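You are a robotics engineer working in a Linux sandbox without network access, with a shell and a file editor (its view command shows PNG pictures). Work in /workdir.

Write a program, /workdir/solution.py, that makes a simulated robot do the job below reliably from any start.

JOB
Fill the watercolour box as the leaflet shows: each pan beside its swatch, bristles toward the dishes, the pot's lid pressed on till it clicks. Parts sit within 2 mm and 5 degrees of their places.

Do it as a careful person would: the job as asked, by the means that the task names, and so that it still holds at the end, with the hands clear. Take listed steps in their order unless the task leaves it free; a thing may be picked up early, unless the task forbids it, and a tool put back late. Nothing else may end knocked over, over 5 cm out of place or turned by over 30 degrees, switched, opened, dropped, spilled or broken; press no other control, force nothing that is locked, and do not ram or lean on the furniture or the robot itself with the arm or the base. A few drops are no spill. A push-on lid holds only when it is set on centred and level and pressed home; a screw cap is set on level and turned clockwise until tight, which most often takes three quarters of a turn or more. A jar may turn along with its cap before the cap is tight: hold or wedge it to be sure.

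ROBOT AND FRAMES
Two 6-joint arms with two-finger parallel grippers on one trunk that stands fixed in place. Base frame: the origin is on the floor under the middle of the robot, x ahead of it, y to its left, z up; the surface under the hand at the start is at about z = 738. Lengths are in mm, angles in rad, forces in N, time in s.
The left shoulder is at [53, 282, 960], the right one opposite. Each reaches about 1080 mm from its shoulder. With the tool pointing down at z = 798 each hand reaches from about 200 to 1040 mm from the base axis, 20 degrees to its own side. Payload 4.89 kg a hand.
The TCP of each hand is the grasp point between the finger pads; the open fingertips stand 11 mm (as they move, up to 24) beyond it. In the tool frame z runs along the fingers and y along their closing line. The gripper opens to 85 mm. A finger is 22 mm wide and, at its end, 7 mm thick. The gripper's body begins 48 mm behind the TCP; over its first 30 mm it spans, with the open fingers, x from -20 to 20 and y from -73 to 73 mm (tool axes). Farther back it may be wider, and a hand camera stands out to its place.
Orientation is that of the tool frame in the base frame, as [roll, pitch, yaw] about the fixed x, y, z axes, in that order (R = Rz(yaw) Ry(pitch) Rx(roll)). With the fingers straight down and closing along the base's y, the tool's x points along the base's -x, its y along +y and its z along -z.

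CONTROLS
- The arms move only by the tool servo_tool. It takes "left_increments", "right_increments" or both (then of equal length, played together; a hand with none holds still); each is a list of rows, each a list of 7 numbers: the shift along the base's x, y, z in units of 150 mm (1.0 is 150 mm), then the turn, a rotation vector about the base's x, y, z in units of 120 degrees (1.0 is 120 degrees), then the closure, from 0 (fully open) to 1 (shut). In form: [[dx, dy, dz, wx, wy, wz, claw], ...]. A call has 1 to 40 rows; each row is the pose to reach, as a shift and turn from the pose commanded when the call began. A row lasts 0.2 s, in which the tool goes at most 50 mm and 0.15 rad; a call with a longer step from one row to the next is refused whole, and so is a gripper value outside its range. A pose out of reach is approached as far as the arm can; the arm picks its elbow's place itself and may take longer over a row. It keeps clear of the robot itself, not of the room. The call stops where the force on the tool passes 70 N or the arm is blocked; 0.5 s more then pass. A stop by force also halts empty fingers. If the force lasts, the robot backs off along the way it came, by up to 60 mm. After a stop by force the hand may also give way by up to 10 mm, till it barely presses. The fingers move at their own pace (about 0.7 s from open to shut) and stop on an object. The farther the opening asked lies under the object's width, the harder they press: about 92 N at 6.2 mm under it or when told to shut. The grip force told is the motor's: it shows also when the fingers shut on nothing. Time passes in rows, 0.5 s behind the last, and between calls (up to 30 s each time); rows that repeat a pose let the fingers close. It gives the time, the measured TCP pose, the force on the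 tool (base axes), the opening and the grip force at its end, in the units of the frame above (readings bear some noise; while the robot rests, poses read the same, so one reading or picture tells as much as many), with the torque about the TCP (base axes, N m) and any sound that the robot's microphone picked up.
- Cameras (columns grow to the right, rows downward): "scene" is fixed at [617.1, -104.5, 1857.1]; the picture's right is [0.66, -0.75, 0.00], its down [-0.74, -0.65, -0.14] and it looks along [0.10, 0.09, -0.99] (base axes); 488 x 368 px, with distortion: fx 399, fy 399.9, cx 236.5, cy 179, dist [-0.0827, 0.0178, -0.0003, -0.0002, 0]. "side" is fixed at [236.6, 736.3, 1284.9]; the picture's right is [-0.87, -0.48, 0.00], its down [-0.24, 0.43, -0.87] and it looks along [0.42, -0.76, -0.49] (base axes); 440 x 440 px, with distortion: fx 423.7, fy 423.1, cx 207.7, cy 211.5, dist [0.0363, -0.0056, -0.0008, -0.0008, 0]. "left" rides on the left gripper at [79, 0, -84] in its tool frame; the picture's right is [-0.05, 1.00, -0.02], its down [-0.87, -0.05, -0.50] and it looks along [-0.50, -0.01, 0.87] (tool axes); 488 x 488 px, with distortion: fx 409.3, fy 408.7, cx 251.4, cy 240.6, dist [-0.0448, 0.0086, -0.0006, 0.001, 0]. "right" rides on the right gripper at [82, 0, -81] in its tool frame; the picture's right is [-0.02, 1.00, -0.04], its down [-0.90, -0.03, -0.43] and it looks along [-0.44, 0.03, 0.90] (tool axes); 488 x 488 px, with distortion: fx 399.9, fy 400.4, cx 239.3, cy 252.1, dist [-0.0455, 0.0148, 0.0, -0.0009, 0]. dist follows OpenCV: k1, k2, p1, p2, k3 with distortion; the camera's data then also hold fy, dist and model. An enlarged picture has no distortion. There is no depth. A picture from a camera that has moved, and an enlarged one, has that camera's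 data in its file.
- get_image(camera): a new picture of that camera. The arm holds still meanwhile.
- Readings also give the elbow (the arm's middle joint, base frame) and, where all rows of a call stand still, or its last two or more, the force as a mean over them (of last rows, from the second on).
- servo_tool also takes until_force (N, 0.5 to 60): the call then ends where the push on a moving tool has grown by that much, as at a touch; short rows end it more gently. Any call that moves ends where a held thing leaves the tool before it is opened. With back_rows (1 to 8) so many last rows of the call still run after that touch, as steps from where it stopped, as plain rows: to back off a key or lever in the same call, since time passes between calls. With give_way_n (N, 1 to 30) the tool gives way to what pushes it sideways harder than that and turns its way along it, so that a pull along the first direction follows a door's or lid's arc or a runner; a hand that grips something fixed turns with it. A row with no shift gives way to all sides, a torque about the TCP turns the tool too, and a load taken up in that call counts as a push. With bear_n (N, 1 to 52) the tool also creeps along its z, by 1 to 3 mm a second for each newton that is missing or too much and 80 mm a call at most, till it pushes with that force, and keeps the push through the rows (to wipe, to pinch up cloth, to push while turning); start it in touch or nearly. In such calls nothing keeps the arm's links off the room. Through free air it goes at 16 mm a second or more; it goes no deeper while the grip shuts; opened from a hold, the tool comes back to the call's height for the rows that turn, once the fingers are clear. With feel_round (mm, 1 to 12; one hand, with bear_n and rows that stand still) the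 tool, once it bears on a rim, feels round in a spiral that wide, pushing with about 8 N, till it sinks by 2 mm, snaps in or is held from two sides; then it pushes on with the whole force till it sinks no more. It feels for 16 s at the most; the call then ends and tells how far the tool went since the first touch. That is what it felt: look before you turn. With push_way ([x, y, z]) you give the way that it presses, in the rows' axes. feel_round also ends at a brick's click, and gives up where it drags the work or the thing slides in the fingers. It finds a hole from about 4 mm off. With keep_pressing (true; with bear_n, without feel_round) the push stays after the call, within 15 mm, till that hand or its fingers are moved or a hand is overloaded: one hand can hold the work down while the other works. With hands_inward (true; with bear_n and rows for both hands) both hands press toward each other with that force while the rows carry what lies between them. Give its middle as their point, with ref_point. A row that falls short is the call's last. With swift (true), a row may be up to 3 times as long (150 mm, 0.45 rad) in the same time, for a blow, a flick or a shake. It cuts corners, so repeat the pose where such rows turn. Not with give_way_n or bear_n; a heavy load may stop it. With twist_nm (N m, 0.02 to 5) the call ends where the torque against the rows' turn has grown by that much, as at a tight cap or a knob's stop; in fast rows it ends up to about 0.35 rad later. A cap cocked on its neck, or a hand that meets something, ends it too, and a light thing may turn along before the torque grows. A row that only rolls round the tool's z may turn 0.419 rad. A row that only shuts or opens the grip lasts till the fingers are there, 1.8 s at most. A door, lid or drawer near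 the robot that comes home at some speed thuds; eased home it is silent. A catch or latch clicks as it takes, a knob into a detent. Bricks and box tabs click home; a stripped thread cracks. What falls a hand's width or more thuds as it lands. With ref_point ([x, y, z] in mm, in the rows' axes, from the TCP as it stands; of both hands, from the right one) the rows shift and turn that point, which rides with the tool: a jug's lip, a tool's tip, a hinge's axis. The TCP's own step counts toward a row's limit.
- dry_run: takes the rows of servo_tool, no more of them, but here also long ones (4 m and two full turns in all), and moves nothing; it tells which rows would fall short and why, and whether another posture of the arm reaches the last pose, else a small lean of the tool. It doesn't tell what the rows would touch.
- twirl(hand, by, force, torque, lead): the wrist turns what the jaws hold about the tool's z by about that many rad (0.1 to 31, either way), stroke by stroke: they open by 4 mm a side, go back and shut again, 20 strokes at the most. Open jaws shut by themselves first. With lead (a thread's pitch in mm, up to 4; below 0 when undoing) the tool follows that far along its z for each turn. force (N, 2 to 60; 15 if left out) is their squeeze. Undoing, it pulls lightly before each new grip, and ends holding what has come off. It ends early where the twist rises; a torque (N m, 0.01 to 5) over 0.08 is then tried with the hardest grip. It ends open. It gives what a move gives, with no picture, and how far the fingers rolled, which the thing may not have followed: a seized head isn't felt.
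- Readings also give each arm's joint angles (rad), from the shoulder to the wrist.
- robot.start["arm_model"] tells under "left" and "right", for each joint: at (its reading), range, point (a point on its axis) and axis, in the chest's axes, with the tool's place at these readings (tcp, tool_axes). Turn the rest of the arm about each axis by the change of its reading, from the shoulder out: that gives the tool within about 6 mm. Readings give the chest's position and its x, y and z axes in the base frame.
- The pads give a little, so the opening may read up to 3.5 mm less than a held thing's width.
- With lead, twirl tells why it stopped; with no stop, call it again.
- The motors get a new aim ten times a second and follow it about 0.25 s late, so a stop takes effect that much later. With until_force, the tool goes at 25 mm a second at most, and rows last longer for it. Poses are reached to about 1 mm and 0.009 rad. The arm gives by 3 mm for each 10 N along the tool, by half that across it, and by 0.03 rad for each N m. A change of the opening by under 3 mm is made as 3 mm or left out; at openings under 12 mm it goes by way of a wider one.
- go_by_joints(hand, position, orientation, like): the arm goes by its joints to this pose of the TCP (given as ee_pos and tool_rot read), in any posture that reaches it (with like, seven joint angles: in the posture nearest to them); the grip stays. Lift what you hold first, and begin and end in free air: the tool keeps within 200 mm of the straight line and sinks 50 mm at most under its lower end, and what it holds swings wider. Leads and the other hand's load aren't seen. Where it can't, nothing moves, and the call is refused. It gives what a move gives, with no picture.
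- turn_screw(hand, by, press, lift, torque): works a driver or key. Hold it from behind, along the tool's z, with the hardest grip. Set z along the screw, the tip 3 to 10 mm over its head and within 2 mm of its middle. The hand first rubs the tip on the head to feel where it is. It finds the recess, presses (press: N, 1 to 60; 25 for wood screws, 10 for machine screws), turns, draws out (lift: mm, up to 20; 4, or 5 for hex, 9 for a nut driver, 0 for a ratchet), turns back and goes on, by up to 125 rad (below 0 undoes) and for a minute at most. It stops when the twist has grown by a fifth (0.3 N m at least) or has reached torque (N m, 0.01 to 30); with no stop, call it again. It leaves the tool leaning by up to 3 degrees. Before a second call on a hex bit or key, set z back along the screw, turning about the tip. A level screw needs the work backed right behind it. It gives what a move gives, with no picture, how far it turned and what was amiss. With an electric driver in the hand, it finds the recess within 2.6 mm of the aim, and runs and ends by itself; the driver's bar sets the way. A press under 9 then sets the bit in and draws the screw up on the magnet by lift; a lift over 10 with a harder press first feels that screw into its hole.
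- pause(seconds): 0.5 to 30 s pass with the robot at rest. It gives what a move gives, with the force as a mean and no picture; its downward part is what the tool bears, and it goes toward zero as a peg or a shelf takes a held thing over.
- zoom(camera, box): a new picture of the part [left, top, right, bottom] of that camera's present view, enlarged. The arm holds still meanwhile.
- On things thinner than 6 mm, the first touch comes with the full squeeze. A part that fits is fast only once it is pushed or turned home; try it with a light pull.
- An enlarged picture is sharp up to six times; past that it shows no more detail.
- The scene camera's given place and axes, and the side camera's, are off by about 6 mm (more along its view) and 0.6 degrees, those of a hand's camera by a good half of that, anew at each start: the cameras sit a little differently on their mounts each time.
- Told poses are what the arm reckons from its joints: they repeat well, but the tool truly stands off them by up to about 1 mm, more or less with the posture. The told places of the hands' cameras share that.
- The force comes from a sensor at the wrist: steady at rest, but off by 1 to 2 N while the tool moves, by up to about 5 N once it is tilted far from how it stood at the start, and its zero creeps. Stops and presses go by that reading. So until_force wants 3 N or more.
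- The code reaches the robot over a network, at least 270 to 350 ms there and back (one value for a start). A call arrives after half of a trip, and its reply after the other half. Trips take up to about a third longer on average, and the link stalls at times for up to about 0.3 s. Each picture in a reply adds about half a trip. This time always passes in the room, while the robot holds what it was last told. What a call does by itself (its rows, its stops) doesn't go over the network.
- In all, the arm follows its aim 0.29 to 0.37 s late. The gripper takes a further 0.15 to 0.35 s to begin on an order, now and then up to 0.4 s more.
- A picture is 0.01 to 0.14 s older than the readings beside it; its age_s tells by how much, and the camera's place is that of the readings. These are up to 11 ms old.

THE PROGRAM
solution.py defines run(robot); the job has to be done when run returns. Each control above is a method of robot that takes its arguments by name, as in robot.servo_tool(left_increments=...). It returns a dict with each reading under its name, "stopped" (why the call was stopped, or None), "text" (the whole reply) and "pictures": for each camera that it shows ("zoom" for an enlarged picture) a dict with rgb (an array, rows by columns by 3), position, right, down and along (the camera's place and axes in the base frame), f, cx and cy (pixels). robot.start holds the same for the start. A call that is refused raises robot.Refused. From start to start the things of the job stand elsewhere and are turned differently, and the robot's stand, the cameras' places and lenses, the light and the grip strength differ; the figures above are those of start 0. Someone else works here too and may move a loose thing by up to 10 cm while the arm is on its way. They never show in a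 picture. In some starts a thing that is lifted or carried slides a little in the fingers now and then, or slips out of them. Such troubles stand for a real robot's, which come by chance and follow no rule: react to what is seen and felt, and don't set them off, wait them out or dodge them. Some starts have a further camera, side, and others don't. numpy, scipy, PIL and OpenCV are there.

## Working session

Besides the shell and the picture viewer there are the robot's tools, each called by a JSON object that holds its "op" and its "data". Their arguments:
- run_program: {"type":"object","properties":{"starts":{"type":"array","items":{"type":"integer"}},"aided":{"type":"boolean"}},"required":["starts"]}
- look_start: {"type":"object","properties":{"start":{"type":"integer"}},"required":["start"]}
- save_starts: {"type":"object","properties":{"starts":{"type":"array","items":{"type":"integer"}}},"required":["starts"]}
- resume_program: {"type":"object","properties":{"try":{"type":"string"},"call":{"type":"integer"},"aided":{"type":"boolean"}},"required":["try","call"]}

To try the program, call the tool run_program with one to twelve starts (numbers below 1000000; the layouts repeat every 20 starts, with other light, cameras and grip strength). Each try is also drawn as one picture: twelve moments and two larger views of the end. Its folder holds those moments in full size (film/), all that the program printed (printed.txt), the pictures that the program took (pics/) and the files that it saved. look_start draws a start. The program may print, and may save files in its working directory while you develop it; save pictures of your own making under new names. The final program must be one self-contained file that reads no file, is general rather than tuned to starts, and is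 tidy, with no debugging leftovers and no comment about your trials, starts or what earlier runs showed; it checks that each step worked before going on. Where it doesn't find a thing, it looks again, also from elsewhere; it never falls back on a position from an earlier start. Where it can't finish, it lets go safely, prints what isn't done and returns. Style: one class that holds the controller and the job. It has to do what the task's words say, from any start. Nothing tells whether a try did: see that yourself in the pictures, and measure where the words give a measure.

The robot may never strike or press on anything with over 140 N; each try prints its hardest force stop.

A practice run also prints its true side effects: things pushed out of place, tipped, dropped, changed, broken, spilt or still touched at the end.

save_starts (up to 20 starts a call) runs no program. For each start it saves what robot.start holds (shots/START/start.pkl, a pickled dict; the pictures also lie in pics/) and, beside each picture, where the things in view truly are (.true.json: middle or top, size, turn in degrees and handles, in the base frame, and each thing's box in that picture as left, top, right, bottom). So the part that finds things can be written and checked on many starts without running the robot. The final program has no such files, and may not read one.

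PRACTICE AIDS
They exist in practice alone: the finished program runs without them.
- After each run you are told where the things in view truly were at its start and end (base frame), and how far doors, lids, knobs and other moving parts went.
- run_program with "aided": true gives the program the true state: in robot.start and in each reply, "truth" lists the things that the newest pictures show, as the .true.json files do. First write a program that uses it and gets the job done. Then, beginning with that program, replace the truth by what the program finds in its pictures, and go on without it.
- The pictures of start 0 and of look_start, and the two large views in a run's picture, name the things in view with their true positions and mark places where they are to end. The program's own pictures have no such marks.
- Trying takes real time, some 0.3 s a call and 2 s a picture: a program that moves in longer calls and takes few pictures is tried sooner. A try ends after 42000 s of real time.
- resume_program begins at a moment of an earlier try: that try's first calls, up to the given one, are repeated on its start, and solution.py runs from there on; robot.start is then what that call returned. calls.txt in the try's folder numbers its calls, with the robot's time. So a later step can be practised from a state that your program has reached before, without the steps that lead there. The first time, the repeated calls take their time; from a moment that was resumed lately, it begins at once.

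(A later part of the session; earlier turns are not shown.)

```bash
cd /workdir && cat src/c_see.py src/d_box.py
```

```text
    # ------------------------------------------------------------------ pictures

    def make_view(self, picture, hand=None):
        told = shift(*picture["position"])
        told[:3, :3] = np.transpose([picture["right"], picture["down"], picture["along"]])
        smooth = cv2.GaussianBlur(np.float32(picture["rgb"]), (0, 0), 1, sigmaY=2)
        grain = np.median(norm(np.gradient(smooth, axis=1), axis=2))
        view = SimpleNamespace(
            rgb=np.asarray(picture["rgb"]), hand=hand, told=told, pose=told, fingers=[],
            focal=np.array([picture["f"], picture.get("fy", picture["f"])]),
            centre=np.array([picture["cx"], picture["cy"]]) - 0.5,
            dist=picture.get("dist", np.zeros(5)), faint=max(1.2, 2.5 * grain))
        if hand:
            view.pose = shift(*self.arm_error[hand]) @ told @ self.mount_error[hand]
            view.mount = inv(self.tool(hand)) @ shift(*self.arm_error[hand]) @ told
            solids = self.fingers(self.reading[hand + "_width"])
            solids.append(block(np.eye(4), (-20, -73, -78), (22, 73, -44)))
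            view.fingers = [(self.tool(hand) @ pose, half + 0.7) for pose, half in solids]
        return view

    @staticmethod
    def project(view, points):
        """The pixels at which points appear."""
        local = (points - view.pose[:3, 3]) @ view.pose[:3, :3]
        depth = np.maximum(local[..., 2], 1)
        x, y = np.clip(local[..., 0] / depth, -1.1, 1.1), np.clip(local[..., 1] / depth, -1.1, 1.1)
        k1, k2, p1, p2, k3 = view.dist
        r = x * x + y * y
        gain = 1 + r * (k1 + r * (k2 + r * k3))
        bent = (x * gain + 2 * p1 * x * y + p2 * (r + 2 * x * x),
                y * gain + 2 * p2 * x * y + p1 * (r + 2 * y * y))
        return np.stack(bent, axis=-1) * view.focal + view.centre

    def shows(self, view, points, solids=()):
        """Which points are in the picture and not covered by the fingers or the solids."""
        pixels = self.project(view, points)
        inside = ((pixels > 4) & (pixels < np.array(view.rgb.shape[1::-1]) - 5)).all(1)
        inside[inside] = ~self.hidden(view.pose[:3, 3], points[inside], [*view.fingers, *solids])
        return inside

    @staticmethod
    def sample(image, pixels):
        return cv2.remap(np.float32(image), np.float32(pixels), None, cv2.INTER_LINEAR,
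                         borderMode=cv2.BORDER_REPLICATE)

    def colour(self, view, points, solids=()):
        """The median colour at the points, or None if most of them are out of sight."""
        seen = self.shows(view, points, solids)
        if seen.mean() < 0.4:
            return None
        return np.median(self.sample(view.rgb, self.project(view, points[seen])[None])[0], axis=0)

    def snap(self, hand, points=None):
        """A picture from the hand's camera, enlarged on the points if there are any."""
        if points is None:
            return self.make_view(self.robot.get_image(camera=hand)["pictures"][hand], hand)
        lens = self.lens[hand]
        lens.pose = self.tool(hand) @ self.mount[hand] @ self.mount_error[hand]
        limit = np.array(lens.rgb.shape[1::-1])
        pixels = np.clip(self.project(lens, points), 0, limit)
        size = int(np.clip(np.ptp(pixels, axis=0).max(), limit.min() / 4, limit.min()))
        corner = np.clip((pixels.min(0) + pixels.max(0) - size) / 2, 0, limit - size).astype(int)
        reply = self.robot.zoom(camera=hand, box=[*corner.tolist(), *(corner + size).tolist()])
        return self.make_view(reply["pictures"]["zoom"], hand)

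    def vantage(self, hand, point, distance, yaw=0.0, lean=0.0, sway=0.0):
        """A free tool pose from which the camera sees the point, or None.

        The fingers lean away from the arm's base (further where the reach asks for it) and
        sway to the side."""
        out = unit(self.outward(hand, point))
        sight = unit(self.mount[hand][:3, 2] + [0.15, 0, 0])
        target = self.mount[hand][:3, 3] + distance * sight
        solids, obstacles = self.gripper(hand, WIDE) + self.load(hand), self.obstacles()
        for tilt in np.arange(lean, 42 * DEG, 6 * DEG):
            tipped = turn(*(np.cross(out, [0, 0, 1]) * tilt + out * sway))
            pose = shift(*point) @ tipped @ turn(0, 0, yaw) @ DOWN @ shift(*-target)
            if self.posture(hand, pose, 0.3) is not None and self.gap(solids, obstacles, pose) > 15:
                return pose
        return None

    def look(self, hand, point, distance, yaw=0.0, lean=0.0, sway=0.0, frame=None):
        """Go and take a picture of a point; returns a list with that view, or an empty one."""
        pose = self.vantage(hand, point, distance, yaw, lean, sway)
        if pose is None:
            return []
        self.make_room(hand)
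        if not self.load(hand):
            self.opening[hand] = WIDE
        self.travel(hand, pose)
        return [self.snap(hand, frame)]

    # ------------------------------------------------------------------ edge models

    @staticmethod
    def segment(start, end, spacing, sense=0):
        """Points along a straight edge, each followed by the edge's direction and its sense.

        The sense is 1 if the edge is brighter on its left, -1 if on its right, else 0."""
        start, run = np.array(start, float), np.subtract(end, start)
        count = max(2, int(norm(run) / spacing))
        shares = (np.arange(count)[:, None] + 1) / (count + 1)
        return np.hstack([start + shares * run, np.tile([*unit(run), sense], (count, 1))])

    def rectangle(self, middle, half_x, half_y, spacing, sense=0):
        corners = np.add(middle, [(half_x, half_y, 0), (-half_x, half_y, 0),
                                  (-half_x, -half_y, 0), (half_x, -half_y, 0)])
        return [self.segment(corners[i - 1], corners[i], spacing, sense) for i in range(4)]

    def cuboid(self, low, high, eye, spacing):
        """The edges of a cuboid that border on a face turned to the eye."""
        bounds, edges = np.array([low, high], float), []
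        facing = np.array([eye < bounds[0], eye > bounds[1]])
        for axis, i, j in product(range(3), (0, 1), (0, 1)):
            if facing[i, axis - 1] or facing[j, axis - 2]:
                ends = bounds.copy()
                ends[:, axis - 1], ends[:, axis - 2] = bounds[i, axis - 1], bounds[j, axis - 2]
                edges.append(self.segment(*ends, spacing))
        return edges

    def box_edges(self):
        edges = self.rectangle((0, -40, -0.3), 84.8, 140, 10)
        for x in (SWATCH_X, -SWATCH_X):
            edges += self.rectangle((x, 0, LABEL_HEIGHT), 6, 84, 8, 1)
            for y in CELLS:
                edges += self.rectangle((x, y, LABEL_HEIGHT), 4.7, 10.4, 3, -1)
        return edges

    def pan_edges(self, eye):
        edges = self.cuboid((-15.5, -10, -5.7), (15.5, 10, 7.5), eye, 2)
        if eye[2] > 0.25 * norm(eye):
            for edge in self.rectangle((0, 0, 7.5), 14.25, 8.75, 2, -1):
                outside = np.cross(edge[0, 3:6], [0, 0, 1])
                if outside @ (eye - edge[0, :3]) < 0:
                    edge[:, 2] += 0.7
                edges.append(edge)
        return edges

    def rail_edges(self, eye):
        edges = self.cuboid((-19.9, -88, -6), (19.9, 88, 6.9), eye, 6)
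        for y in CELLS if eye[2] > 7 else ():
            edges += self.rectangle((0, y, 6.9), 16.1, 10.6, 5)
        return edges

    @staticmethod
    def brush_edges(eye):
        """Both flanks, the two ends of the ferrule and the butt; the bristles point to -y."""
        stations = [-82.3, -74, -66, -60.1, -40.1, -29, 69, 80.5, 82.3]
        radii = [0.2, 2.4, 3.5, 3.0, 3.85, 4.95, 5.0, 3.2, 1.5]
        front = unit(eye * [1, 0, 1])
        side, along = np.cross(front, [0, 1, 0]), np.array([0, 1.0, 0])
        y = np.arange(-78, 80, 3.0)[:, None]
        radius = np.interp(y, stations, radii)
        slope = np.interp(y + 0.5, stations, radii) - np.interp(y - 0.5, stations, radii)
        edges = [np.hstack([y * along + way * radius * side, unit(along + way * slope * side)])
                 for way in (1, -1)]
        arc = np.linspace(-0.7, 0.7, 10)[:, None]
        butt = -2.2 if eye[1] > 82 else 2.2
        for y, radius in ((-60.1, 3.0), (-40.1, 3.85), (82, butt)):
            edges.append(np.hstack([y * along + radius * (np.cos(arc) * front + np.sin(arc) * side),
                                    np.cos(arc) * side - np.sin(arc) * front]))
        return [np.pad(edge, ((0, 0), (0, 1))) for edge in edges]

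    def round_edges(self, kind, eye):
        radius, _, height = HALF[kind]
        arc = np.linspace(0, 2 * np.pi, 56, endpoint=False)
        ring = np.stack([np.cos(arc), np.sin(arc), arc, -np.sin(arc), np.cos(arc), arc, arc], 1)
        front = ring[:, :2] @ eye[:2] > radius
        foot = {"dish": 1.4, "pot": 0.8, "lid": 0.3}[kind] - height
        mouth = -height if kind == "lid" else height

        def circle(size, z, sense=0):
            return ring * [size, size, 0, 1, 1, 0, 0] + [0, 0, z, 0, 0, 0, sense]

        edges = [circle(radius, z)[front | (eye[2] / z > 1)] for z in (height - 0.1, foot)]
        if eye[2] / mouth > 1:
            edges.append(circle(radius - (3.15 if kind == "dish" else 2.1), mouth, -np.sign(mouth)))
        if norm(eye[:2]) > 2 * radius:
            for way in (1, -1):
                angle = np.arctan2(eye[1], eye[0]) + way * np.arccos(radius / norm(eye[:2]))
                x, y = radius * np.cos(angle), radius * np.sin(angle)
                edges.append(self.segment((x, y, foot), (x, y, height), 3))
        return edges

    def edges(self, kind, pose, eye):
        """Points, directions and senses of the edges that a thing at this pose shows to the eye."""
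        local = apply(inv(pose), eye) / self.scale
        if kind == "box":
            edges = self.box_edges()
        elif kind in ROUND:
            edges = self.round_edges(kind, local)
        else:
            edges = {"pan": self.pan_edges, "rail": self.rail_edges,
                     "brush": self.brush_edges}[kind](local)
        edges = np.vstack(edges)
        points, ways = apply(pose, edges[:, :3] * self.scale), edges[:, 3:6] @ pose[:3, :3].T
        across = norm(np.cross(ways, unit(points - eye)), axis=1) > 0.3
        return points[across], ways[across], edges[across, 6]

    # ------------------------------------------------------------------ fitting

    def trace(self, kind, pose, view, reach, solids):
        """For each point of the model's edges, the picture's edges within reach across it."""
        eye = view.pose[:3, 3]
        points, ways, senses = self.edges(kind, pose, eye)
        seen = self.shows(view, points, solids)
        if seen.sum() < 12:
            return None
        points, ways, senses = points[seen], ways[seen], senses[seen]
        pixels = self.project(view, points)
        along = unit(self.project(view, points + 0.1 * ways) - pixels)
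        across = along[:, ::-1] * [1, -1]
        normals = unit(np.cross(ways, points - eye))
        gain = ((self.project(view, points + 0.1 * normals) - pixels) * across).sum(1) / 0.1
        count = int(reach * np.median(np.abs(gain))) + 5
        steps = np.arange(-count, count + 1)
        beside = np.linspace(-1, 1, 5) * np.clip(np.median(np.abs(gain)), 2, 5)
        grid = (pixels[:, None, None] + beside[:, None, None] * along[:, None, None]
                + steps[:, None] * across[:, None, None])
        patch = self.sample(view.rgb, grid.reshape(-1, len(steps), 2)).reshape(*grid.shape[:3], 3)
        change = ndimage.gaussian_filter1d(patch.mean(1), 0.8, axis=1, order=1)
        slope = norm(change, axis=2)
        drift = np.tensordot(patch, beside / (beside @ beside), (1, 0))
        drift = norm(ndimage.gaussian_filter1d(drift, 0.8, axis=1), axis=2)
        before, after = np.roll(slope, 1, 1), np.roll(slope, -1, 1)
        crest = ((slope > before) & (slope >= after) & (slope > 2.2 * drift)
                 & (slope > 0.22 * ndimage.maximum_filter1d(slope, 9, axis=1)))
        crest &= change.sum(2) * (gain * senses)[:, None] >= 0
        crest[:, [0, -1]] = False
        strength = crest * slope ** 3 / (slope ** 3 + view.faint ** 3)
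        found = steps + crest * 0.5 * (after - before) / np.maximum(2 * slope - before - after, 1e-6)
        best = np.argsort(-strength * (1 - 0.3 * np.abs(steps) / count), axis=1)[:, :5]
        found, strength = np.take_along_axis(found, best, 1), np.take_along_axis(strength, best, 1)
        return SimpleNamespace(
            points=points, normals=normals, offsets=found / gain[:, None], strength=strength,
            blur=np.hypot(0.25, 0.55 / gain), pixels=pixels, across=across, gain=gain)

    def fit(self, kind, guess, views, spread, axes=np.eye(3), solids=()):
        """Fit a thing's edges to the views, from many starts round a guess.

        The spread tells how far off the guess may be, along and about the axes. The result has
        the pose, the share of the edges that were found and the evidence that they add up to."""
        basis = np.kron(np.eye(2), axes) * spread
        pose, total, matched = guess, np.zeros(6), np.zeros(1)
        size = 120 if kind == "box" else max(HALF[kind])
        extent = max(spread[:3]) + 0.5 * size * max(spread[3:])
        for share, starts in ((1, 40), (0.35, 24), (0, 1)):
            reach = 1.6 * share * extent + 0.8
            traces = [self.trace(kind, pose, view, reach, solids) for view in views]
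            traces = [trace for trace in traces if trace]
            if not traces:
                return SimpleNamespace(kind=kind, pose=guess, paint=None, count=0, support=0.0,
                                       evidence=-np.inf)
            points, normals, offsets, strength, blur = (
                np.concatenate([getattr(trace, name) for trace in traces]).astype(np.float32)
                for name in ("points", "normals", "offsets", "strength", "blur"))
            rates = np.hstack([normals, np.cross(points - pose[:3, 3], normals)]) @ basis
            squares = (rates[:, :, None] * rates[:, None]).reshape(-1, 36)
            steps = self.random.normal(0, 0.55 * share, (starts, 6))
            steps[:2] = 0
            widths = reach * np.resize([0.08, 0.3, 0.18], starts)[:, None]
            for fade in (1, 1, 0.7, 0.5, 0.35, 0.2, 0.1, 0, 0):
                width = np.float32(np.maximum(blur, fade * widths))
                moved = np.float32(steps @ rates.T)
                misses = offsets.T[:, None] - moved
                votes = strength.T[:, None] * np.exp(-np.minimum(0.5 * (misses / width) ** 2, 15))
                matched = votes.max(0)
                wanted = moved + (votes ** 2 * misses).sum(0) / ((votes ** 2).sum(0) + 1e-20)
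                weights = matched / (2 * width) ** 2
                steps = np.linalg.solve((weights @ squares).reshape(-1, 6, 6) + np.eye(6),
                                        ((weights * wanted) @ rates - total)[..., None])[..., 0]
            best = np.argmax(matched.sum(1) - 2 * ((total + steps) ** 2).sum(1))
            pose, total, matched = nudged(pose, basis @ steps[best]), total + steps[best], matched[best]
        return SimpleNamespace(kind=kind, pose=pose, paint=None, count=len(matched),
                               support=float(matched.mean()), evidence=float((matched - 0.35).sum()))

    def top_view(self, view, height, cell):
        """The picture laid on a level plane: points, their colours and which are in sight."""
        def plane(xs, ys):
            return np.stack(np.broadcast_arrays(xs[:, None], ys[None], height), axis=-1)

        rough = plane(np.arange(250, 1080, 8.0), np.arange(-720, 720, 8.0))
        solids = [] if self.mat is None else [self.leaflet()]
        seen = self.shows(view, rough.reshape(-1, 3), solids).reshape(rough.shape[:2])
        seen &= unit(view.pose[:3, 3] - rough)[..., 2] > 0.55
        bounds = rough[seen] if seen.any() else rough[0, :1]
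        low, high = bounds.min(0) - 8, bounds.max(0) + 8
        grid = plane(np.arange(low[0], high[0], cell), np.arange(low[1], high[1], cell))
        fineness = cell * view.focal[0] / (view.pose[2, 3] - height)
        smooth = cv2.GaussianBlur(np.float32(view.rgb), (0, 0), 0.4 * fineness)
        flat = cv2.GaussianBlur(self.sample(smooth, self.project(view, grid)), (0, 0), 0.7)
        return grid, flat, self.sample(seen, (grid[..., 1::-1] - rough[0, 0, 1::-1]) / 8) > 0.9

    def spot(self, kind, resting, view, cell):
        """Where the view shows the outline of a thing that rests so: (score, pose), best first.

        Edges are complex numbers of twice their angle, which lets a correlation match them."""
        points, ways, _ = self.edges(kind, resting, resting[:3, 3] + [0, 0, 1000])
        grid, flat, seen = self.top_view(view, np.median(points[:, 2]), cell)
        field = ((np.gradient(flat, axis=0) + 1j * np.gradient(flat, axis=1)) ** 2).sum(2)
        field *= seen / (ndimage.maximum_filter(np.abs(field), 5) + view.faint ** 2)
        spots, ways = (points[:, 0] + 1j * points[:, 1]) / cell, ways[:, 0] + 1j * ways[:, 1]
        radius = np.abs(spots).max()
        shape = [fft.next_fast_len(int(n + radius) + 2) for n in field.shape]
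        spectrum = fft.fft2(ndimage.gaussian_filter(np.complex64(field), 0.7), shape)
        span = 2 * np.pi if kind == "box" else np.pi
        upright = kind in ROUND and abs(resting[2, 2]) > 0.9
        scores, angles = np.zeros(field.shape), np.zeros(field.shape)
        for yaw in [0.0] if upright else np.arange(0, span, 2.2 / radius):
            turned, stencil = -spots * np.exp(1j * yaw), np.zeros(shape, np.complex64)
            np.add.at(stencil, (np.rint(turned.real).astype(int), np.rint(turned.imag).astype(int)),
                      -np.conj(ways * np.exp(1j * yaw)) ** 2 / len(spots))
            score = fft.ifft2(spectrum * fft.fft2(stencil)).real[:len(field), :field.shape[1]]
            angles[score > scores] = yaw
            scores = np.maximum(scores, score)
        peaks = (scores == ndimage.maximum_filter(scores, int(15 / cell))) & (scores > 0.2)
        return sorted(((score, shift(*point[:2], 0) @ turn(0, 0, yaw) @ resting) for score, point, yaw
                       in zip(scores[peaks], grid[peaks], angles[peaks])), key=lambda hit: -hit[0])

    def spot_brushes(self, height, view):
        """Where the view shows a blue-green streak like a handle: (score, pose), either way round."""
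        grid, flat, seen = self.top_view(view, height, 1.25)
        tint = np.log((flat[..., 1] + flat[..., 2] + 20) / (2 * flat[..., 0] + 20))
        tint = ndimage.white_tophat(ndimage.gaussian_filter(tint, 1), 15) * seen
        hits = []
        for threshold in (0.12, 0.22, 0.35):
            labels, _ = ndimage.label(tint > threshold)
            for label in np.nonzero(np.bincount(labels.ravel())[1:] > 200)[0]:
                points = grid[labels == label + 1]
                points, middle = points - points.mean(0), points.mean(0)
                way = np.linalg.eigh(points.T @ points)[1][:, 2]
                along = points @ way
                score = 1 - abs(np.ptp(along) / (HANDLE_LENGTH * self.scale) - 1)
                if score > 0.85 and norm(np.cross(points, way), axis=1).mean() < 4:
                    middle = middle + way * (along.min() + along.max()) / 2
                    back = shift(0, (HANDLE_LENGTH / 2 - HALF["brush"][1]) * self.scale, 0)
                    yaw = np.arctan2(-way[0], way[1])
                    hits += [(score, shift(*middle) @ turn(0, 0, yaw + flip) @ back)
                             for flip in (0, np.pi)]
        return hits

    # ------------------------------------------------------------------ the box

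    def box_in(self, view, guess):
        """The box as one uncalibrated view shows it near a guess or anywhere else, or None."""
        spread = [8, 8, 12, 0.01, 0.01, 0.03]
        found = self.fit("box", guess, [view], spread)
        for rise in (0, -18, 18):
            if found.support < 0.6:
                for _, pose in self.spot("box", shift(0, 0, guess[2, 3] + rise), view, 2.5)[:2]:
                    found = max(found, self.fit("box", pose, [view], spread),
                                key=lambda result: result.evidence)
        return found.pose if found.support >= 0.6 and found.evidence > 40 else None

    def find_box(self):
        """Find the box roughly: where the scene camera suggests it, else along the table."""
        height = TABLE_GUESS + 27 if self.box is None else self.box[2, 3]
        scene = self.make_view(self.robot.get_image(camera="scene")["pictures"]["scene"])
        guesses = [pose for _, pose in self.spot("box", shift(0, 0, height), scene, 4.0)[:1]]
        guesses += [shift(x, y, height) for x in (700, 560) for y in (0, 200, -200)]
        for guess in guesses:
            hand = self.held.hand if self.held else "left" if guess[1, 3] > -100 else "right"
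            point = np.minimum(guess[:3, 3], [820, np.inf, np.inf])
            for view in self.look(hand, point, 320, lean=10 * DEG):
                pose = self.box_in(view, guess)
                if pose is not None:
                    return levelled(pose)
        raise RuntimeError("the box was not found")

    def tour(self, hand):
        """Pictures of the box from many sides."""
        views = []
        for yaw, lean, sway, distance in ((0, 8, 0, 300), (0, 28, 0, 210), (-50, 0, 22, 230),
                                          (-100, 20, 0, 270), (-90, -12, -12, 200),
                                          (0, -18, 0, 220), (50, 0, -22, 230),
                                          (100, 20, 0, 270), (90, -12, 12, 200)):
            views += self.look(hand, self.box[:3, 3], distance, yaw * DEG, lean * DEG, sway * DEG)
        return views

    def swatch_points(self, view, pose):
        """Points on the swatches' edges, the pixels that show them and the way across each."""
        trace = self.trace("box", pose, view, 1.0, [])
        votes = trace.strength * np.exp(-0.5 * (trace.offsets / trace.blur[:, None]) ** 2)
        offsets = trace.offsets[np.arange(len(votes)), votes.argmax(1)]
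        model = apply(inv(pose), trace.points) / self.scale
        good = (votes.max(1) > 0.3) & (model[:, 2] > 0)
        pixels = trace.pixels + (offsets * trace.gain)[:, None] * trace.across
        return view, model[good], pixels[good], (trace.across / trace.gain[:, None])[good]

    def calibrate(self):
        """Measure the box's pose and scale, the cameras' mounts and the arms' disagreement."""
        def misses(values):
            self.box = shift(*values[:3]) @ turn(0, 0, values[3])
            self.scale = values[4]
            for hand, error in zip(SIDE, values[8:].reshape(2, 6)):
                self.arm_error[hand] = SIDE[hand] * values[5:8]
                self.mount_error[hand] = nudged(np.eye(4), error)
            for view in views:
                view.pose = shift(*self.arm_error[view.hand]) @ view.told @ self.mount_error[view.hand]
            rows = [0.3 * values[5:8], values[8:] * np.tile(np.repeat([0.05, 30], 3), 2)]
            for view, model, pixels, across in shots:
                seen = self.project(view, apply(self.box, model * self.scale))
                rows.append(((seen - pixels) * across).sum(1))
            return np.concatenate(rows)

        self.box = self.mat = self.find_box()
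        views = self.tour("left") + self.tour("right")
        poses = [self.box_in(view, self.box) for view in views]
        values = np.r_[self.box[:3, 3], heading(self.box), self.scale, np.zeros(15)]
        for _ in range(2):
            shots = [self.swatch_points(*pair) for pair in zip(views, poses) if pair[1] is not None]
            if min(sum(shot[0].hand == hand for shot in shots) for hand in SIDE) < 5:
                raise RuntimeError("the cameras saw too little of the box")
            values = least_squares(misses, values, x_scale="jac", loss="soft_l1", f_scale=0.3).x
            scatter = np.std(misses(values))
            fits = [self.fit("box", self.box, [view], [1, 1, 1, 0.003, 0.003, 0.005]) for view in views]
            poses = [found.pose if found.support > 0.6 else None for found in fits]
        if scatter > 0.5:
            raise RuntimeError("the views of the box disagree")
        print(f"box at {self.box[:3, 3].round(1)}, turned {values[3] / DEG:.2f} deg, "
              f"scale {self.scale:.4f}, scatter {scatter:.2f} mm")
        for hand, mount in self.mount.items():
            steps = [between(mount, view.mount) for view in views if view.hand == hand]
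            self.mount[hand] = nudged(mount, np.mean(steps, axis=0))
        self.mat = self.box
        return views

    def box_drift(self, view, point):
        """How far the box appears shifted at a point, as this posture of the arm sees it."""
        tool = self.tool(view.hand)
        solids = self.obstacles()[4:] + [(tool @ pose, half) for pose, half in self.load(view.hand)]
        found = self.fit("box", self.box, [view], [1, 1, 0.1, 0.0003, 0.0003, 0.002], solids=solids)
        if found.count < 50:
            return np.zeros(2)
        if found.support < 0.4:
            raise RuntimeError("the box is not where it was")
        return 0.6 * (apply(found.pose @ inv(self.box), point) - point)[:2]

    def swatch_colour(self, x, y, views):
        """A swatch's colour as a share of the white beside it."""
        inner = [(x + dx, y + dy, 0) for dx in (-2, 0, 2) for dy in (-6, -2, 2, 6)]
        white = [(x + dx, y - 14 * np.sign(y), 0) for dx in (-3, -1, 1, 3)]
        pairs = [[self.colour(view, apply(self.box, np.multiply(points, self.scale)))
                  for points in (inner, white)] for view in views]
        return np.median([one / (two + 1) for one, two in pairs
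                          if one is not None and two is not None], axis=0)

    def lay_out(self, views):
        """List the seats in the leaflet's order; in a row, the cell beside a brush rest is first."""
        def add(name, kind, x, y, rim, base=None, colour=None):
            place = np.multiply((x, y, rim - SINK[kind] + HALF[kind][2]), self.scale)
            self.seats[name] = SimpleNamespace(name=name, kind=kind, place=place, colour=colour,
                                               base=self.seats.get(base), part=None, play=np.zeros(3))

        rows = (("far", 1), ("near", -1))
        for row, way in rows:
            add(f"{row} rail", "rail", way * RAIL_X, 0, 0)
        for row, way in rows:
            add(f"{row} brush", "brush", way * BRUSH_X, 0, REST_SPANS[0][1][2])
        for (row, way), cell in product(rows, (3, 0, 1, 2, 4, 5)):
            add(f"{row} pan {cell + 1}", "pan", way * RAIL_X, CELLS[cell],
                2 * HALF["rail"][2] - SINK["rail"], f"{row} rail",
                self.swatch_colour(way * SWATCH_X, CELLS[cell], views))
        add("middle dish", "dish", 0, WELL_Y, 0)
        add("near dish", "dish", -WELL_X, WELL_Y, 0)
        add("pot", "pot", WELL_X, WELL_Y, 0)
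        add("lid", "lid", WELL_X, WELL_Y, 2 * HALF["pot"][2] - SINK["pot"], "pot")
```

```bash
cd /workdir && cat src/e_parts.py
```

```text
    # ------------------------------------------------------------------ finding parts

    def missing(self, kind):
        return COUNT[kind] - sum(part.kind == kind for part in self.parts)

    def forget(self, part):
        self.parts = [other for other in self.parts if other is not part]

    def corners(self, kind, pose, margin=0.0):
        return apply(pose, np.array(list(product((-1, 1), repeat=3))) * (self.half(kind) + margin))

    def views_on(self, pose, views):
        """The nearest few views that show a place."""
        point = pose[None, :3, 3]
        seeing = [view for view in views if self.shows(view, point, [self.leaflet()])[0]]
        return sorted(seeing, key=lambda view: norm(view.pose[:3, 3] - point))[:5]

    def paint(self, pose, views, solids):
        """The colour of a pan's paint as a share of its rim's white, or None if out of sight."""
        inner = np.array(list(product((-9, -3, 3, 9), (-4, 0, 4), [8])))
        rim = np.vstack(self.rectangle((0, 0, 7.5), 14.9, 9.4, 2))
        rims = [rim[:, :3] + np.cross(rim[:, 3:6], [0, 0, out]) for out in np.linspace(-0.8, 0.8, 5)]
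        inner, rims = apply(pose, inner * self.scale), apply(pose, np.multiply(rims, self.scale))
        shares = []
        for view in views:
            colour, seen = self.colour(view, inner, solids), self.shows(view, rims[2], solids)
            facing = unit(view.pose[:3, 3] - pose[:3, 3]) @ pose[:3, 2] > 0.2
            if facing and colour is not None and seen.sum() > 8:
                band = self.sample(view.rgb, self.project(view, rims[:, seen]))
                white = band[band.min(2).argmax(0), np.arange(seen.sum())]
                shares.append(colour / (np.median(white, axis=0) + 1))
        return np.median(shares, axis=0) if shares else None

    def measure(self, kind, guess, views, spread, solids):
        """Fit a part round a guess, and turned over too; a pan's top is told by its paint."""
        found = self.fit(kind, guess, views, spread, solids=solids)
        if kind == "brush" or found.support < 0.3:
            return found
        over = self.fit(kind, found.pose @ turn(np.pi, 0, 0), views, CLOSE, solids=solids)
        if kind != "pan":
            clear = all((over.support - chance) * over.count > (found.support - chance) * found.count + 8
                        for chance in (0.12, 0.5))
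            return over if clear else found
        for result in (found, over):
            result.paint = self.paint(result.pose, views, solids)
        return min(found, over, key=lambda result: 0.85 if result.paint is None else result.paint.min())

    def restings(self, kind, pose, eye, solids):
        """The poses along a line of sight in which a part would lie on something or lean on it."""
        table, _, top = self.levels()
        ray = (pose[:3, 3] - eye) / (pose[2, 3] - eye[2])

        def at(level, lying):
            return shift(*ray * (level - self.lowest(self.body(kind, lying)))) @ lying

        poses = []
        for level in np.arange(table, top + 17, 10 * self.scale / 3):
            gap = self.gap(self.body(kind, at(level, pose)), solids)
            if -1.7 < gap < (11 if kind == "brush" else 1.7):
                poses.append(at(level, pose))
            if gap < -1 and level < table + 11:
                for axis, way in product((0, 1), (1, -1)):
                    length = 1.7 * np.abs(self.mat[:3, 1 - axis] @ pose[:3, :3]) @ self.half(kind)
                    tilt = way * np.arcsin(min(0.6, 10 / length)) * self.mat[:3, axis]
                    leaning = at(level, nudged(pose, np.r_[0, 0, 0, tilt]))
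                    if -2.5 < self.gap(self.body(kind, leaning), solids) < 0.5:
                        poses.append(leaning)
        return poses

    def candidates(self, kind, lying, views):
        """Measured poses at the likeliest places where a part may lie in this way."""
        solids, mat = self.obstacles(), self.levels()[1]
        resting = shift(0, 0, mat - self.lowest(self.body(kind, lying))) @ lying
        known = [solid for part in self.parts if not self.in_box(part)
                 for solid in self.body(part.kind, part.pose)]
        hits = []
        for view in views:
            spotted = (self.spot_brushes(mat + 14 * self.scale, view) if kind == "brush"
                       else self.spot(kind, resting, view, 2.5 if kind == "rail" else 1.25)[:30])
            hits += [(score, pose, view.pose[:3, 3]) for score, pose in spotted]
        tried, results = [], []
        for _, pose, eye in sorted(hits, key=lambda hit: -hit[0]):
            if len(tried) >= 25 + 3 * self.missing(kind):
                break
            if self.hidden(eye, pose[None, :3, 3], known)[0] or any(
                    norm((pose - other)[:3] * [20, 20, 20, 1]) < 7 for other in tried):
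                continue
            tried.append(pose)
            near = self.views_on(pose, views)
            fits = [self.fit(kind, guess, near, self.leeway(kind, guess), solids=solids)
                    for guess in self.restings(kind, pose, eye, solids) if len(near) > 1]
            if fits:
                best = max(fits, key=lambda result: result.evidence)
                if best.support > 0.33:
                    results.append(self.measure(kind, best.pose, near, CLOSE, solids))
        return results

    def leeway(self, kind, pose):
        """How far a part may be from a rough guess; one that leans may be tilted otherwise too."""
        yaw = 0.03 if kind in ("rail", "brush") else 0.07
        tilt = 0.02 if np.abs(pose[2, :3]).max() > 0.999 else 2 * yaw
        return [2, 2, 1.6, tilt, tilt, yaw]

    def discover(self, views):
        """Add the parts that are missing from the list and that the views show."""
        for kind in COUNT:
            if not self.missing(kind):
                continue
            ways = [np.eye(4), turn(np.pi / 2, 0, 0), turn(0, np.pi / 2, 0)]
            found = [result for lying in ways[:{"pan": 3, "pot": 2}.get(kind, 1)]
                     for result in self.candidates(kind, lying, views)]
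            for part in sorted(found, key=lambda result: -result.evidence):
                free = self.gap(self.body(kind, part.pose), self.obstacles()) > -3
                decoy = any(norm(part.pose[:3, 3] - point) < 4 for point in self.decoys)
                if self.missing(kind) and part.support > 0.42 and free and not decoy:
                    self.parts.append(part)

    def sweep(self, stagger=0):
        """Overlapping pictures of the table round the box."""
        views = []
        for hand in sorted(SIDE, key=lambda name: name != self.hand):
            for column, y in enumerate((60, 200, 320, 440)):
                rows = (-280, -170, -60, 50, 160)[:4 if column == 0 else 5]
                for x in rows[::1 if column % 2 else -1]:
                    point = apply(self.mat, [x - stagger, (y + stagger) * SIDE[hand] - 40, -18])
                    views += self.look(hand, point, 290, lean=-6 * DEG)
        return views

    def in_box(self, part):
        x, y, _ = apply(inv(self.box), part.pose[:3, 3]) / self.scale
        return BOX_SPAN[0][0] < x < BOX_SPAN[1][0] and BOX_SPAN[0][1] < y < BOX_SPAN[1][1]

    def handy(self, point):
        """The hand that is best placed for a point; the one at work is preferred."""
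        return min(SIDE, key=lambda hand: max(780, norm(self.outward(hand, point)))
                   - 0.3 * SIDE[hand] * point[1] + 130 * (hand != self.hand))

    def search(self, point):
        """Look round a point for parts that are missing."""
        hand, views = self.handy(point), []
        for x, y in ((0, 0), (-70, -70), (-70, 70), (60, 70), (60, -70)):
            views += self.look(hand, np.array([point[0] + x, point[1] + y, self.levels()[1]]), 290,
                               lean=-12 * DEG)
        self.discover(views)

    def inspect(self, part):
        """Measure a part from close by; returns whether it is still about where it was."""
        point, solids = part.pose[:3, 3], self.obstacles(but=part)
        hand, views = self.handy(point), []
        long = part.kind in ("rail", "brush")
        for yaw, lean, sway in ((0, 0, 20), (0, 0, -20), (60, 0, -10), (-60, 0, 10), (0, -15, 0)):
            views += self.look(hand, point, 240 if long else 175, yaw * DEG, lean * DEG, sway * DEG,
                               self.corners(part.kind, part.pose, 8) if long else None)
            if len(views) < 2:
                continue
            found = self.measure(part.kind, part.pose, views, self.leeway(part.kind, part.pose), solids)
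            if found.support > (0.55 if len(views) == 2 else 0.42):
                part.pose, part.paint, part.support = found.pose, found.paint, found.support
                return True
            if found.support < 0.25:
                break
        return False
```

```bash
cd /workdir && cat src/f_plan.py src/g_hand.py src/h_job.py
```

```text
    # ------------------------------------------------------------------ planning

    def grips(self, part, target):
        """Ways to hold a part that suit how it lies and how it is to end: (cost, pose, width).

        The pose is the tool's in the part's frame. A part that is to be rolled by a quarter
        turn is held slantwise, so that the fingertips stay above both of its resting faces."""
        half, up, next_up = self.half(part.kind), upward(part.pose), upward(target)
        rolled = up @ next_up < 0.5
        spun = part.kind in ROUND and up[2] != 0 and not rolled
        for yaw in np.arange(0, 360, 15 if spun else 90) * DEG:
            closing = turn(*up * yaw)[:3, :3] @ np.roll(up, 1)
            width = 2 * (half[0] if spun else np.abs(closing) @ half)
            if width > 60 or abs(closing @ next_up) > 0.1:
                continue
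            along = next_up if rolled else np.cross(up, closing) * np.sign(closing.sum() + 0.01)
            if rolled:
                choices = [(abs(slant - 45) / 20, slant, 1.8, 0) for slant in (45, 36, 54, 28, 62)]
            else:
                heights = GRIP_HEIGHTS[part.kind] if up[2] > 0 else (4, 9)
                choices = [(abs(slant) / 5 + i + 0.3 * j, slant, height * self.scale, offset)
                           for slant in (0, 12, -12, 24, -24) for i, height in enumerate(heights)
                           for j, offset in enumerate(GRIP_OFFSETS.get(part.kind, [0]))]
            for cost, slant, height, offset in choices:
                ahead = -np.cos(slant * DEG) * up - np.sin(slant * DEG) * along
                side = np.cross(closing, ahead)
                tip = sum((height - np.abs(way) @ half + PAD_HALF_WIDTH * abs(side @ way)) * way
                          for way in ([up, next_up] if rolled else [up]))
                pose = shift(*(tip + offset * self.scale * along - self.fingertip(width) * ahead))
                pose[:3, :3] = np.transpose([side, closing, ahead])
                yield cost, pose, width

    def room(self, hand, pose, width, solids):
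        """The clearance that the open fingers can have round a part, and the opening for it."""
        best = (-np.inf, width)
        for margin in (4.5, 3, 2, 1.2):
            if best[0] >= margin:
                break
            gripper = self.gripper(hand, width + 2 * margin)
            gap = self.gap(gripper, solids, pose)
            if gap > 0:
                gap = self.gap(gripper, solids, shift(0, 0, 3.5) @ pose)
            best = max(best, (min(gap, margin), width + 2 * margin))
        return best

    def strain(self, hand, pose):
        """How awkward a pose is for an arm: far out, or with the camera turned outward."""
        out = self.outward(hand, pose[:3, 3] - 250 * pose[:3, 2])
        return 1 + unit(out) @ pose[:3, 0] + max(0, norm(out) - 860) / 40

    def access(self, hand, pose, width, solids, leans=(0,)):
        """How the hand can get to a pose, leaning outward if it has to, or None."""
        out, tip = self.outward(hand, pose[:3, 3]), apply(pose, [0, 0, self.fingertip(width)])
        for lean in np.multiply(leans, DEG):
            tipped = shift(*tip) @ turn(*np.cross(unit(out), [0, 0, lean])) @ shift(*-tip)
            leaning = shift(0, 0, 6 * lean) @ tipped @ pose
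            if self.strain(hand, leaning) < 5 and self.posture(hand, leaning) is not None:
                room, opening = self.room(hand, leaning, width, solids)
                if room > -0.3 and self.posture(hand, shift(0, 0, 40) @ leaning, 0.1) is not None:
                    return SimpleNamespace(pose=leaning, opening=opening,
                                           cost=40 * lean + max(0, 3 - room) ** 2)
        return None

    def plan(self, part, targets):
        """The easiest way to take a part to one of the targets, or None."""
        solids, tried, options = self.obstacles(but=part), {}, []

        def access(hand, pose, width, leans):
            key = (hand, len(leans), *pose[:3].round(2).ravel())
            if key not in tried:
                tried[key] = self.access(hand, pose, width, solids, leans)
            return tried[key]

        for (cost, grip, width), hand in product(self.grips(part, targets[0]), SIDE):
            cost += (hand != self.hand) + self.strain(hand, part.pose @ grip)
            options += [SimpleNamespace(hand=hand, grip=grip, width=width, target=target,
                                        cost=cost + self.strain(hand, target @ grip))
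                        for target in targets]
        best = None
        for option in sorted(options, key=lambda option: option.cost):
            if best and option.cost >= best.cost:
                break
            option.take = access(option.hand, part.pose @ option.grip, option.width, (0, 3, 6, 10))
            leave = option.take and access(option.hand, option.target @ option.grip, option.width, (0,))
            if leave:
                option.cost += option.take.cost + leave.cost
                best = option if not best or option.cost < best.cost else best
        return best

    def stagings(self, part, lying):
        """Poses at free places on the mat, between the arms, in which to set a part down."""
        solids = self.obstacles(but=part)[2:] + self.stands
        low, high = np.multiply(MAT_SPAN, self.scale)
        spots = apply(self.mat, list(product(np.arange(low[0] + 30, high[0] - 30, 15),
                                             np.arange(low[1] + 30, high[1] - 30, 15), [high[2]])))
        spots[:, 2] -= self.lowest(self.body(part.kind, lying))
        poses, taken = [], []
        for spot in sorted(spots, key=lambda at: max(norm(self.outward(hand, at)) for hand in SIDE)):
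            if len(taken) < 4 and all(norm(spot - other) > 70 for other in taken):
                turned = [placed(self.mat @ turn(0, 0, yaw * DEG) @ lying, spot)
                          for yaw in range(0, 360, 30)]
                free = [pose for pose in turned if self.gap(self.body(part.kind, pose), solids) > 17]
                poses, taken = poses + free, taken + [spot] * bool(free)
        return poses

    def detour(self, part):
        """A plan that rolls a tipped part toward upright or sets a part down for the other hand."""
        up = upward(part.pose)
        ways = [up] if up[2] > 0 else [np.eye(3)[2], up] if up[2] == 0 else [
            *(way * np.eye(3)[np.argmin(HALF[part.kind][:2])] for way in (1, -1)), up]
        for way in ways:
            targets = [pose for pose in self.stagings(part, facing_up(way))
                       if way is not up or norm(between(pose, part.pose) * [1, 1, 1, 60, 60, 60]) > 40]
            plan = targets and self.plan(part, targets)
            if plan:
                return plan
        raise RuntimeError(f"there is no way to take hold of the {part.kind}")

    # ------------------------------------------------------------------ handling

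    def pick(self, part, plan):
        """Take a part, after a last look that it is still there."""
        hand, take = plan.hand, inv(part.pose) @ plan.take.pose
        self.make_room(hand)
        self.opening[hand] = plan.take.opening
        self.travel(hand, part.pose @ take @ shift(0, 0, -34))
        view = self.snap(hand, self.corners("rail", part.pose) if part.kind == "rail" else None)
        found = self.fit(part.kind, part.pose, [view], [1.5, 1.5, 0.2, 0.004, 0.004, 0.03],
                         solids=self.obstacles(but=part))
        if found.support < 0.4:
            raise RuntimeError(f"the {part.kind} is no longer where it was")
        part.pose = found.pose
        if self.move(hand, part.pose @ take, 3.5, until_force=7):
            raise RuntimeError(f"the fingers met something on their way to the {part.kind}")
        self.settle(hand, part.pose @ take, [[0, 0, 24]])
        width = self.jaws(hand, plan.width - SQUEEZE)
        if not self.gripping(hand) or width > plan.width + 1.5:
            raise RuntimeError(f"the fingers did not close on the {part.kind}")
        if part.kind == "brush" and not self.in_box(part):
            self.stands.append(block(part.pose, *STAND_SPAN, self.scale))
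        pose = inv(self.tool(hand)) @ part.pose
        closing = pose[:3, :3] @ plan.grip[:3, 1]
        pose = turn(*np.cross(closing, [0, 1, 0])) @ pose
        self.held = SimpleNamespace(hand=hand, part=part, width=plan.width,
                                    pose=placed(pose, (inv(self.tool(hand)) @ part.pose)[:3, 3] * [1, 0, 1]))
        self.move(hand, shift(0, 0, 24) @ self.tool(hand), 7)

    def check_load(self, view):
        """Measure how the part sits between the fingers."""
        hand, kind = self.held.hand, self.held.part.kind
        tool = view.pose @ inv(self.mount[hand] @ self.mount_error[hand])
        fits = [self.fit(kind, tool @ self.held.pose, [view], spread, tool[:3, :3], self.obstacles())
                for spread in ([0.6, 0.3, 0.25, 0.005, 0.02, 0.005], [4, 0.3, 3, 0.005, 0.2, 0.005])]
        found = fits[fits[1].support > fits[0].support + 0.15]
        if found.support < 0.4:
            raise RuntimeError(f"the {kind} cannot be made out in the fingers")
        self.held.pose = inv(tool) @ found.pose

    def release(self):
        """Open as far as there is room, and draw the fingers up."""
        hand, part, width = self.held.hand, self.held.part, self.held.width
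        part.pose = self.tool(hand) @ self.held.pose
        _, opening = self.room(hand, shift(0, 0, 2) @ self.tool(hand), width, self.obstacles())
        self.held = None
        self.jaws(hand, opening)
        self.move(hand, shift(0, 0, 30) @ self.tool(hand), 5)

    def put(self, target, sink):
        """Carry the held part over a target and lower it till it bears, sunk in by so much."""
        hand, kind = self.held.hand, self.held.part.kind

        def over(height, offset=(0, 0)):
            return shift(*offset, height) @ target @ inv(self.held.pose)

        self.travel(hand, over(sink + 10))
        for trial in ((0, 0), (0, 0), (0.8, 0), (-0.8, 0), (0, 0.8), (0, -0.8)):
            view = self.snap(hand)
            self.check_load(view)
            offset = np.add(trial, self.box_drift(view, target[:3, 3]) if sink else 0)
            if not self.access(hand, over(2.5), self.held.width, self.obstacles()):
                raise RuntimeError(f"the {kind} sits badly in the fingers")
            if not self.move(hand, over(sink + 2.5, offset), 3, until_force=7):
                self.settle(hand, over(sink + 2.5, offset), self.corners(kind, self.held.pose))
                self.move(hand, over(-DEEP, offset), 1.2, until_force=8)
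            if self.tool(hand)[2, 3] < over(2.2)[2, 3]:
                return self.release()
            self.move(hand, over(sink + 8), 6)
        raise RuntimeError(f"the {kind} does not go in")

    def recover(self):
        """After a failed step: get the hand empty and clear of the work."""
        hand = self.hand
        if self.held and not self.gripping(hand):
            part, point = self.held.part, apply(self.tool(hand), self.held.pose[:3, 3])
            self.held = None
            self.forget(part)
            self.move(hand, shift(0, 0, 30) @ self.tool(hand), 6)
            self.search(point)
        elif self.held:
            self.set_aside()
        elif self.lowest(self.gripper(hand), self.tool(hand)) < self.levels()[2] + 40:
            if self.gripping(hand):
                self.jaws(hand, self.reading[hand + "_width"] + 5)
            self.move(hand, shift(0, 0, 30) @ self.tool(hand), 6)

    def set_aside(self):
        """Set the held part down on a free place, however it sits in the fingers."""
        hand, part = self.held.hand, self.held.part
        self.move(hand, shift(0, 0, 20) @ self.tool(hand), 6)
        now = self.tool(hand) @ self.held.pose
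        for target in sorted(self.stagings(part, facing_up(upward(now))),
                             key=lambda pose: norm(between(now, pose)[3:])):
            goal = target @ inv(self.held.pose)
            if self.access(hand, shift(0, 0, 4) @ goal, self.held.width, self.obstacles()):
                self.travel(hand, shift(0, 0, 25) @ goal)
                self.move(hand, shift(0, 0, -6) @ goal, 1.5, until_force=5)
                return self.release()
        raise RuntimeError(f"there is no place to set the {part.kind} down")

    # ------------------------------------------------------------------ the job

    def targets(self, seat):
        """The poses in which a part fills a seat."""
        place = seat.place + (seat.base.play if seat.base else 0)
        step = 15 if seat.kind in ROUND else 360 if seat.kind == "brush" else 180
        return [self.box @ shift(*place) @ turn(0, 0, yaw * DEG) for yaw in range(0, 360, step)]

    def seated(self, part, seat):
        """Whether the part's measured pose is that of the seat."""
        offset = apply(inv(self.box), part.pose[:3, 3]) - seat.place
        angle = (np.arccos(min(1, part.pose[2, 2])) if seat.kind in ROUND
                 else min(norm(between(part.pose, target)[3:]) for target in self.targets(seat)))
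        seat.play = offset * [1, 1, 0]
        return (norm(offset[:2]) < (1.2 if seat.kind == "brush" else 1.7) and abs(offset[2]) < HIGH
                and angle < 4 * DEG)

    def choose(self, seat):
        """The loose part that belongs in a seat, or None if it has not been found."""
        used = [id(other.part) for other in self.seats.values()]
        loose = [part for part in self.parts if part.kind == seat.kind and id(part) not in used]
        if seat.kind != "pan":
            return min(loose, default=None,
                       key=lambda part: norm(part.pose[:3, 3] - apply(self.box, seat.place)))
        cells = [other for other in self.seats.values() if other.kind == "pan" and not other.part]
        costs = [[0.2 if part.paint is None else norm(part.paint - cell.colour) for part in loose]
                 for cell in cells]
        return next((loose[j] for i, j in zip(*linear_sum_assignment(np.square(costs)))
                     if cells[i] is seat), None)

    def deliver(self, part, seat):
        """Put a part in its seat or, where no hand can, bring it a step nearer to that."""
        direct = upward(part.pose)[2] > 0 and self.plan(part, self.targets(seat))
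        plan = direct or self.detour(part)
        self.pick(part, plan)
        self.put(plan.target, SINK[part.kind] * self.scale if direct else 0)

    def advance(self, seat):
        """Do the next thing that a seat needs; returns whether it is filled."""
        part = self.choose(seat)
        if part is None:
            self.discover(self.sweep(self.random.uniform(-40, 40)))
        elif not self.inspect(part):
            self.forget(part)
            self.decoys.append(part.pose[:3, 3])
            self.search(part.pose[:3, 3])
        elif self.choose(seat) is part:
            if self.seated(part, seat):
                seat.part = part
            else:
                self.deliver(part, seat)
        return seat.part is not None

    def attempt(self, name, step, tries):
        """Repeat a step until it tells that it is done."""
        action = step
        for _ in range(tries):
            try:
                if action():
                    return True
                action = step
            except (RuntimeError, self.robot.Refused) as trouble:
                print(f"{name}: {trouble}")
                action = self.recover
        return False

    def prepare(self):
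        for hand in SIDE:
            self.park(hand)
        self.lay_out(self.calibrate())
        self.discover(self.sweep())
        return True

    def run(self):
        if self.attempt("survey", self.prepare, 5):
            for seat in self.seats.values():
                self.attempt(seat.name, lambda: self.advance(seat), 12)


def run(robot):
    BoxFiller(robot).run()
```

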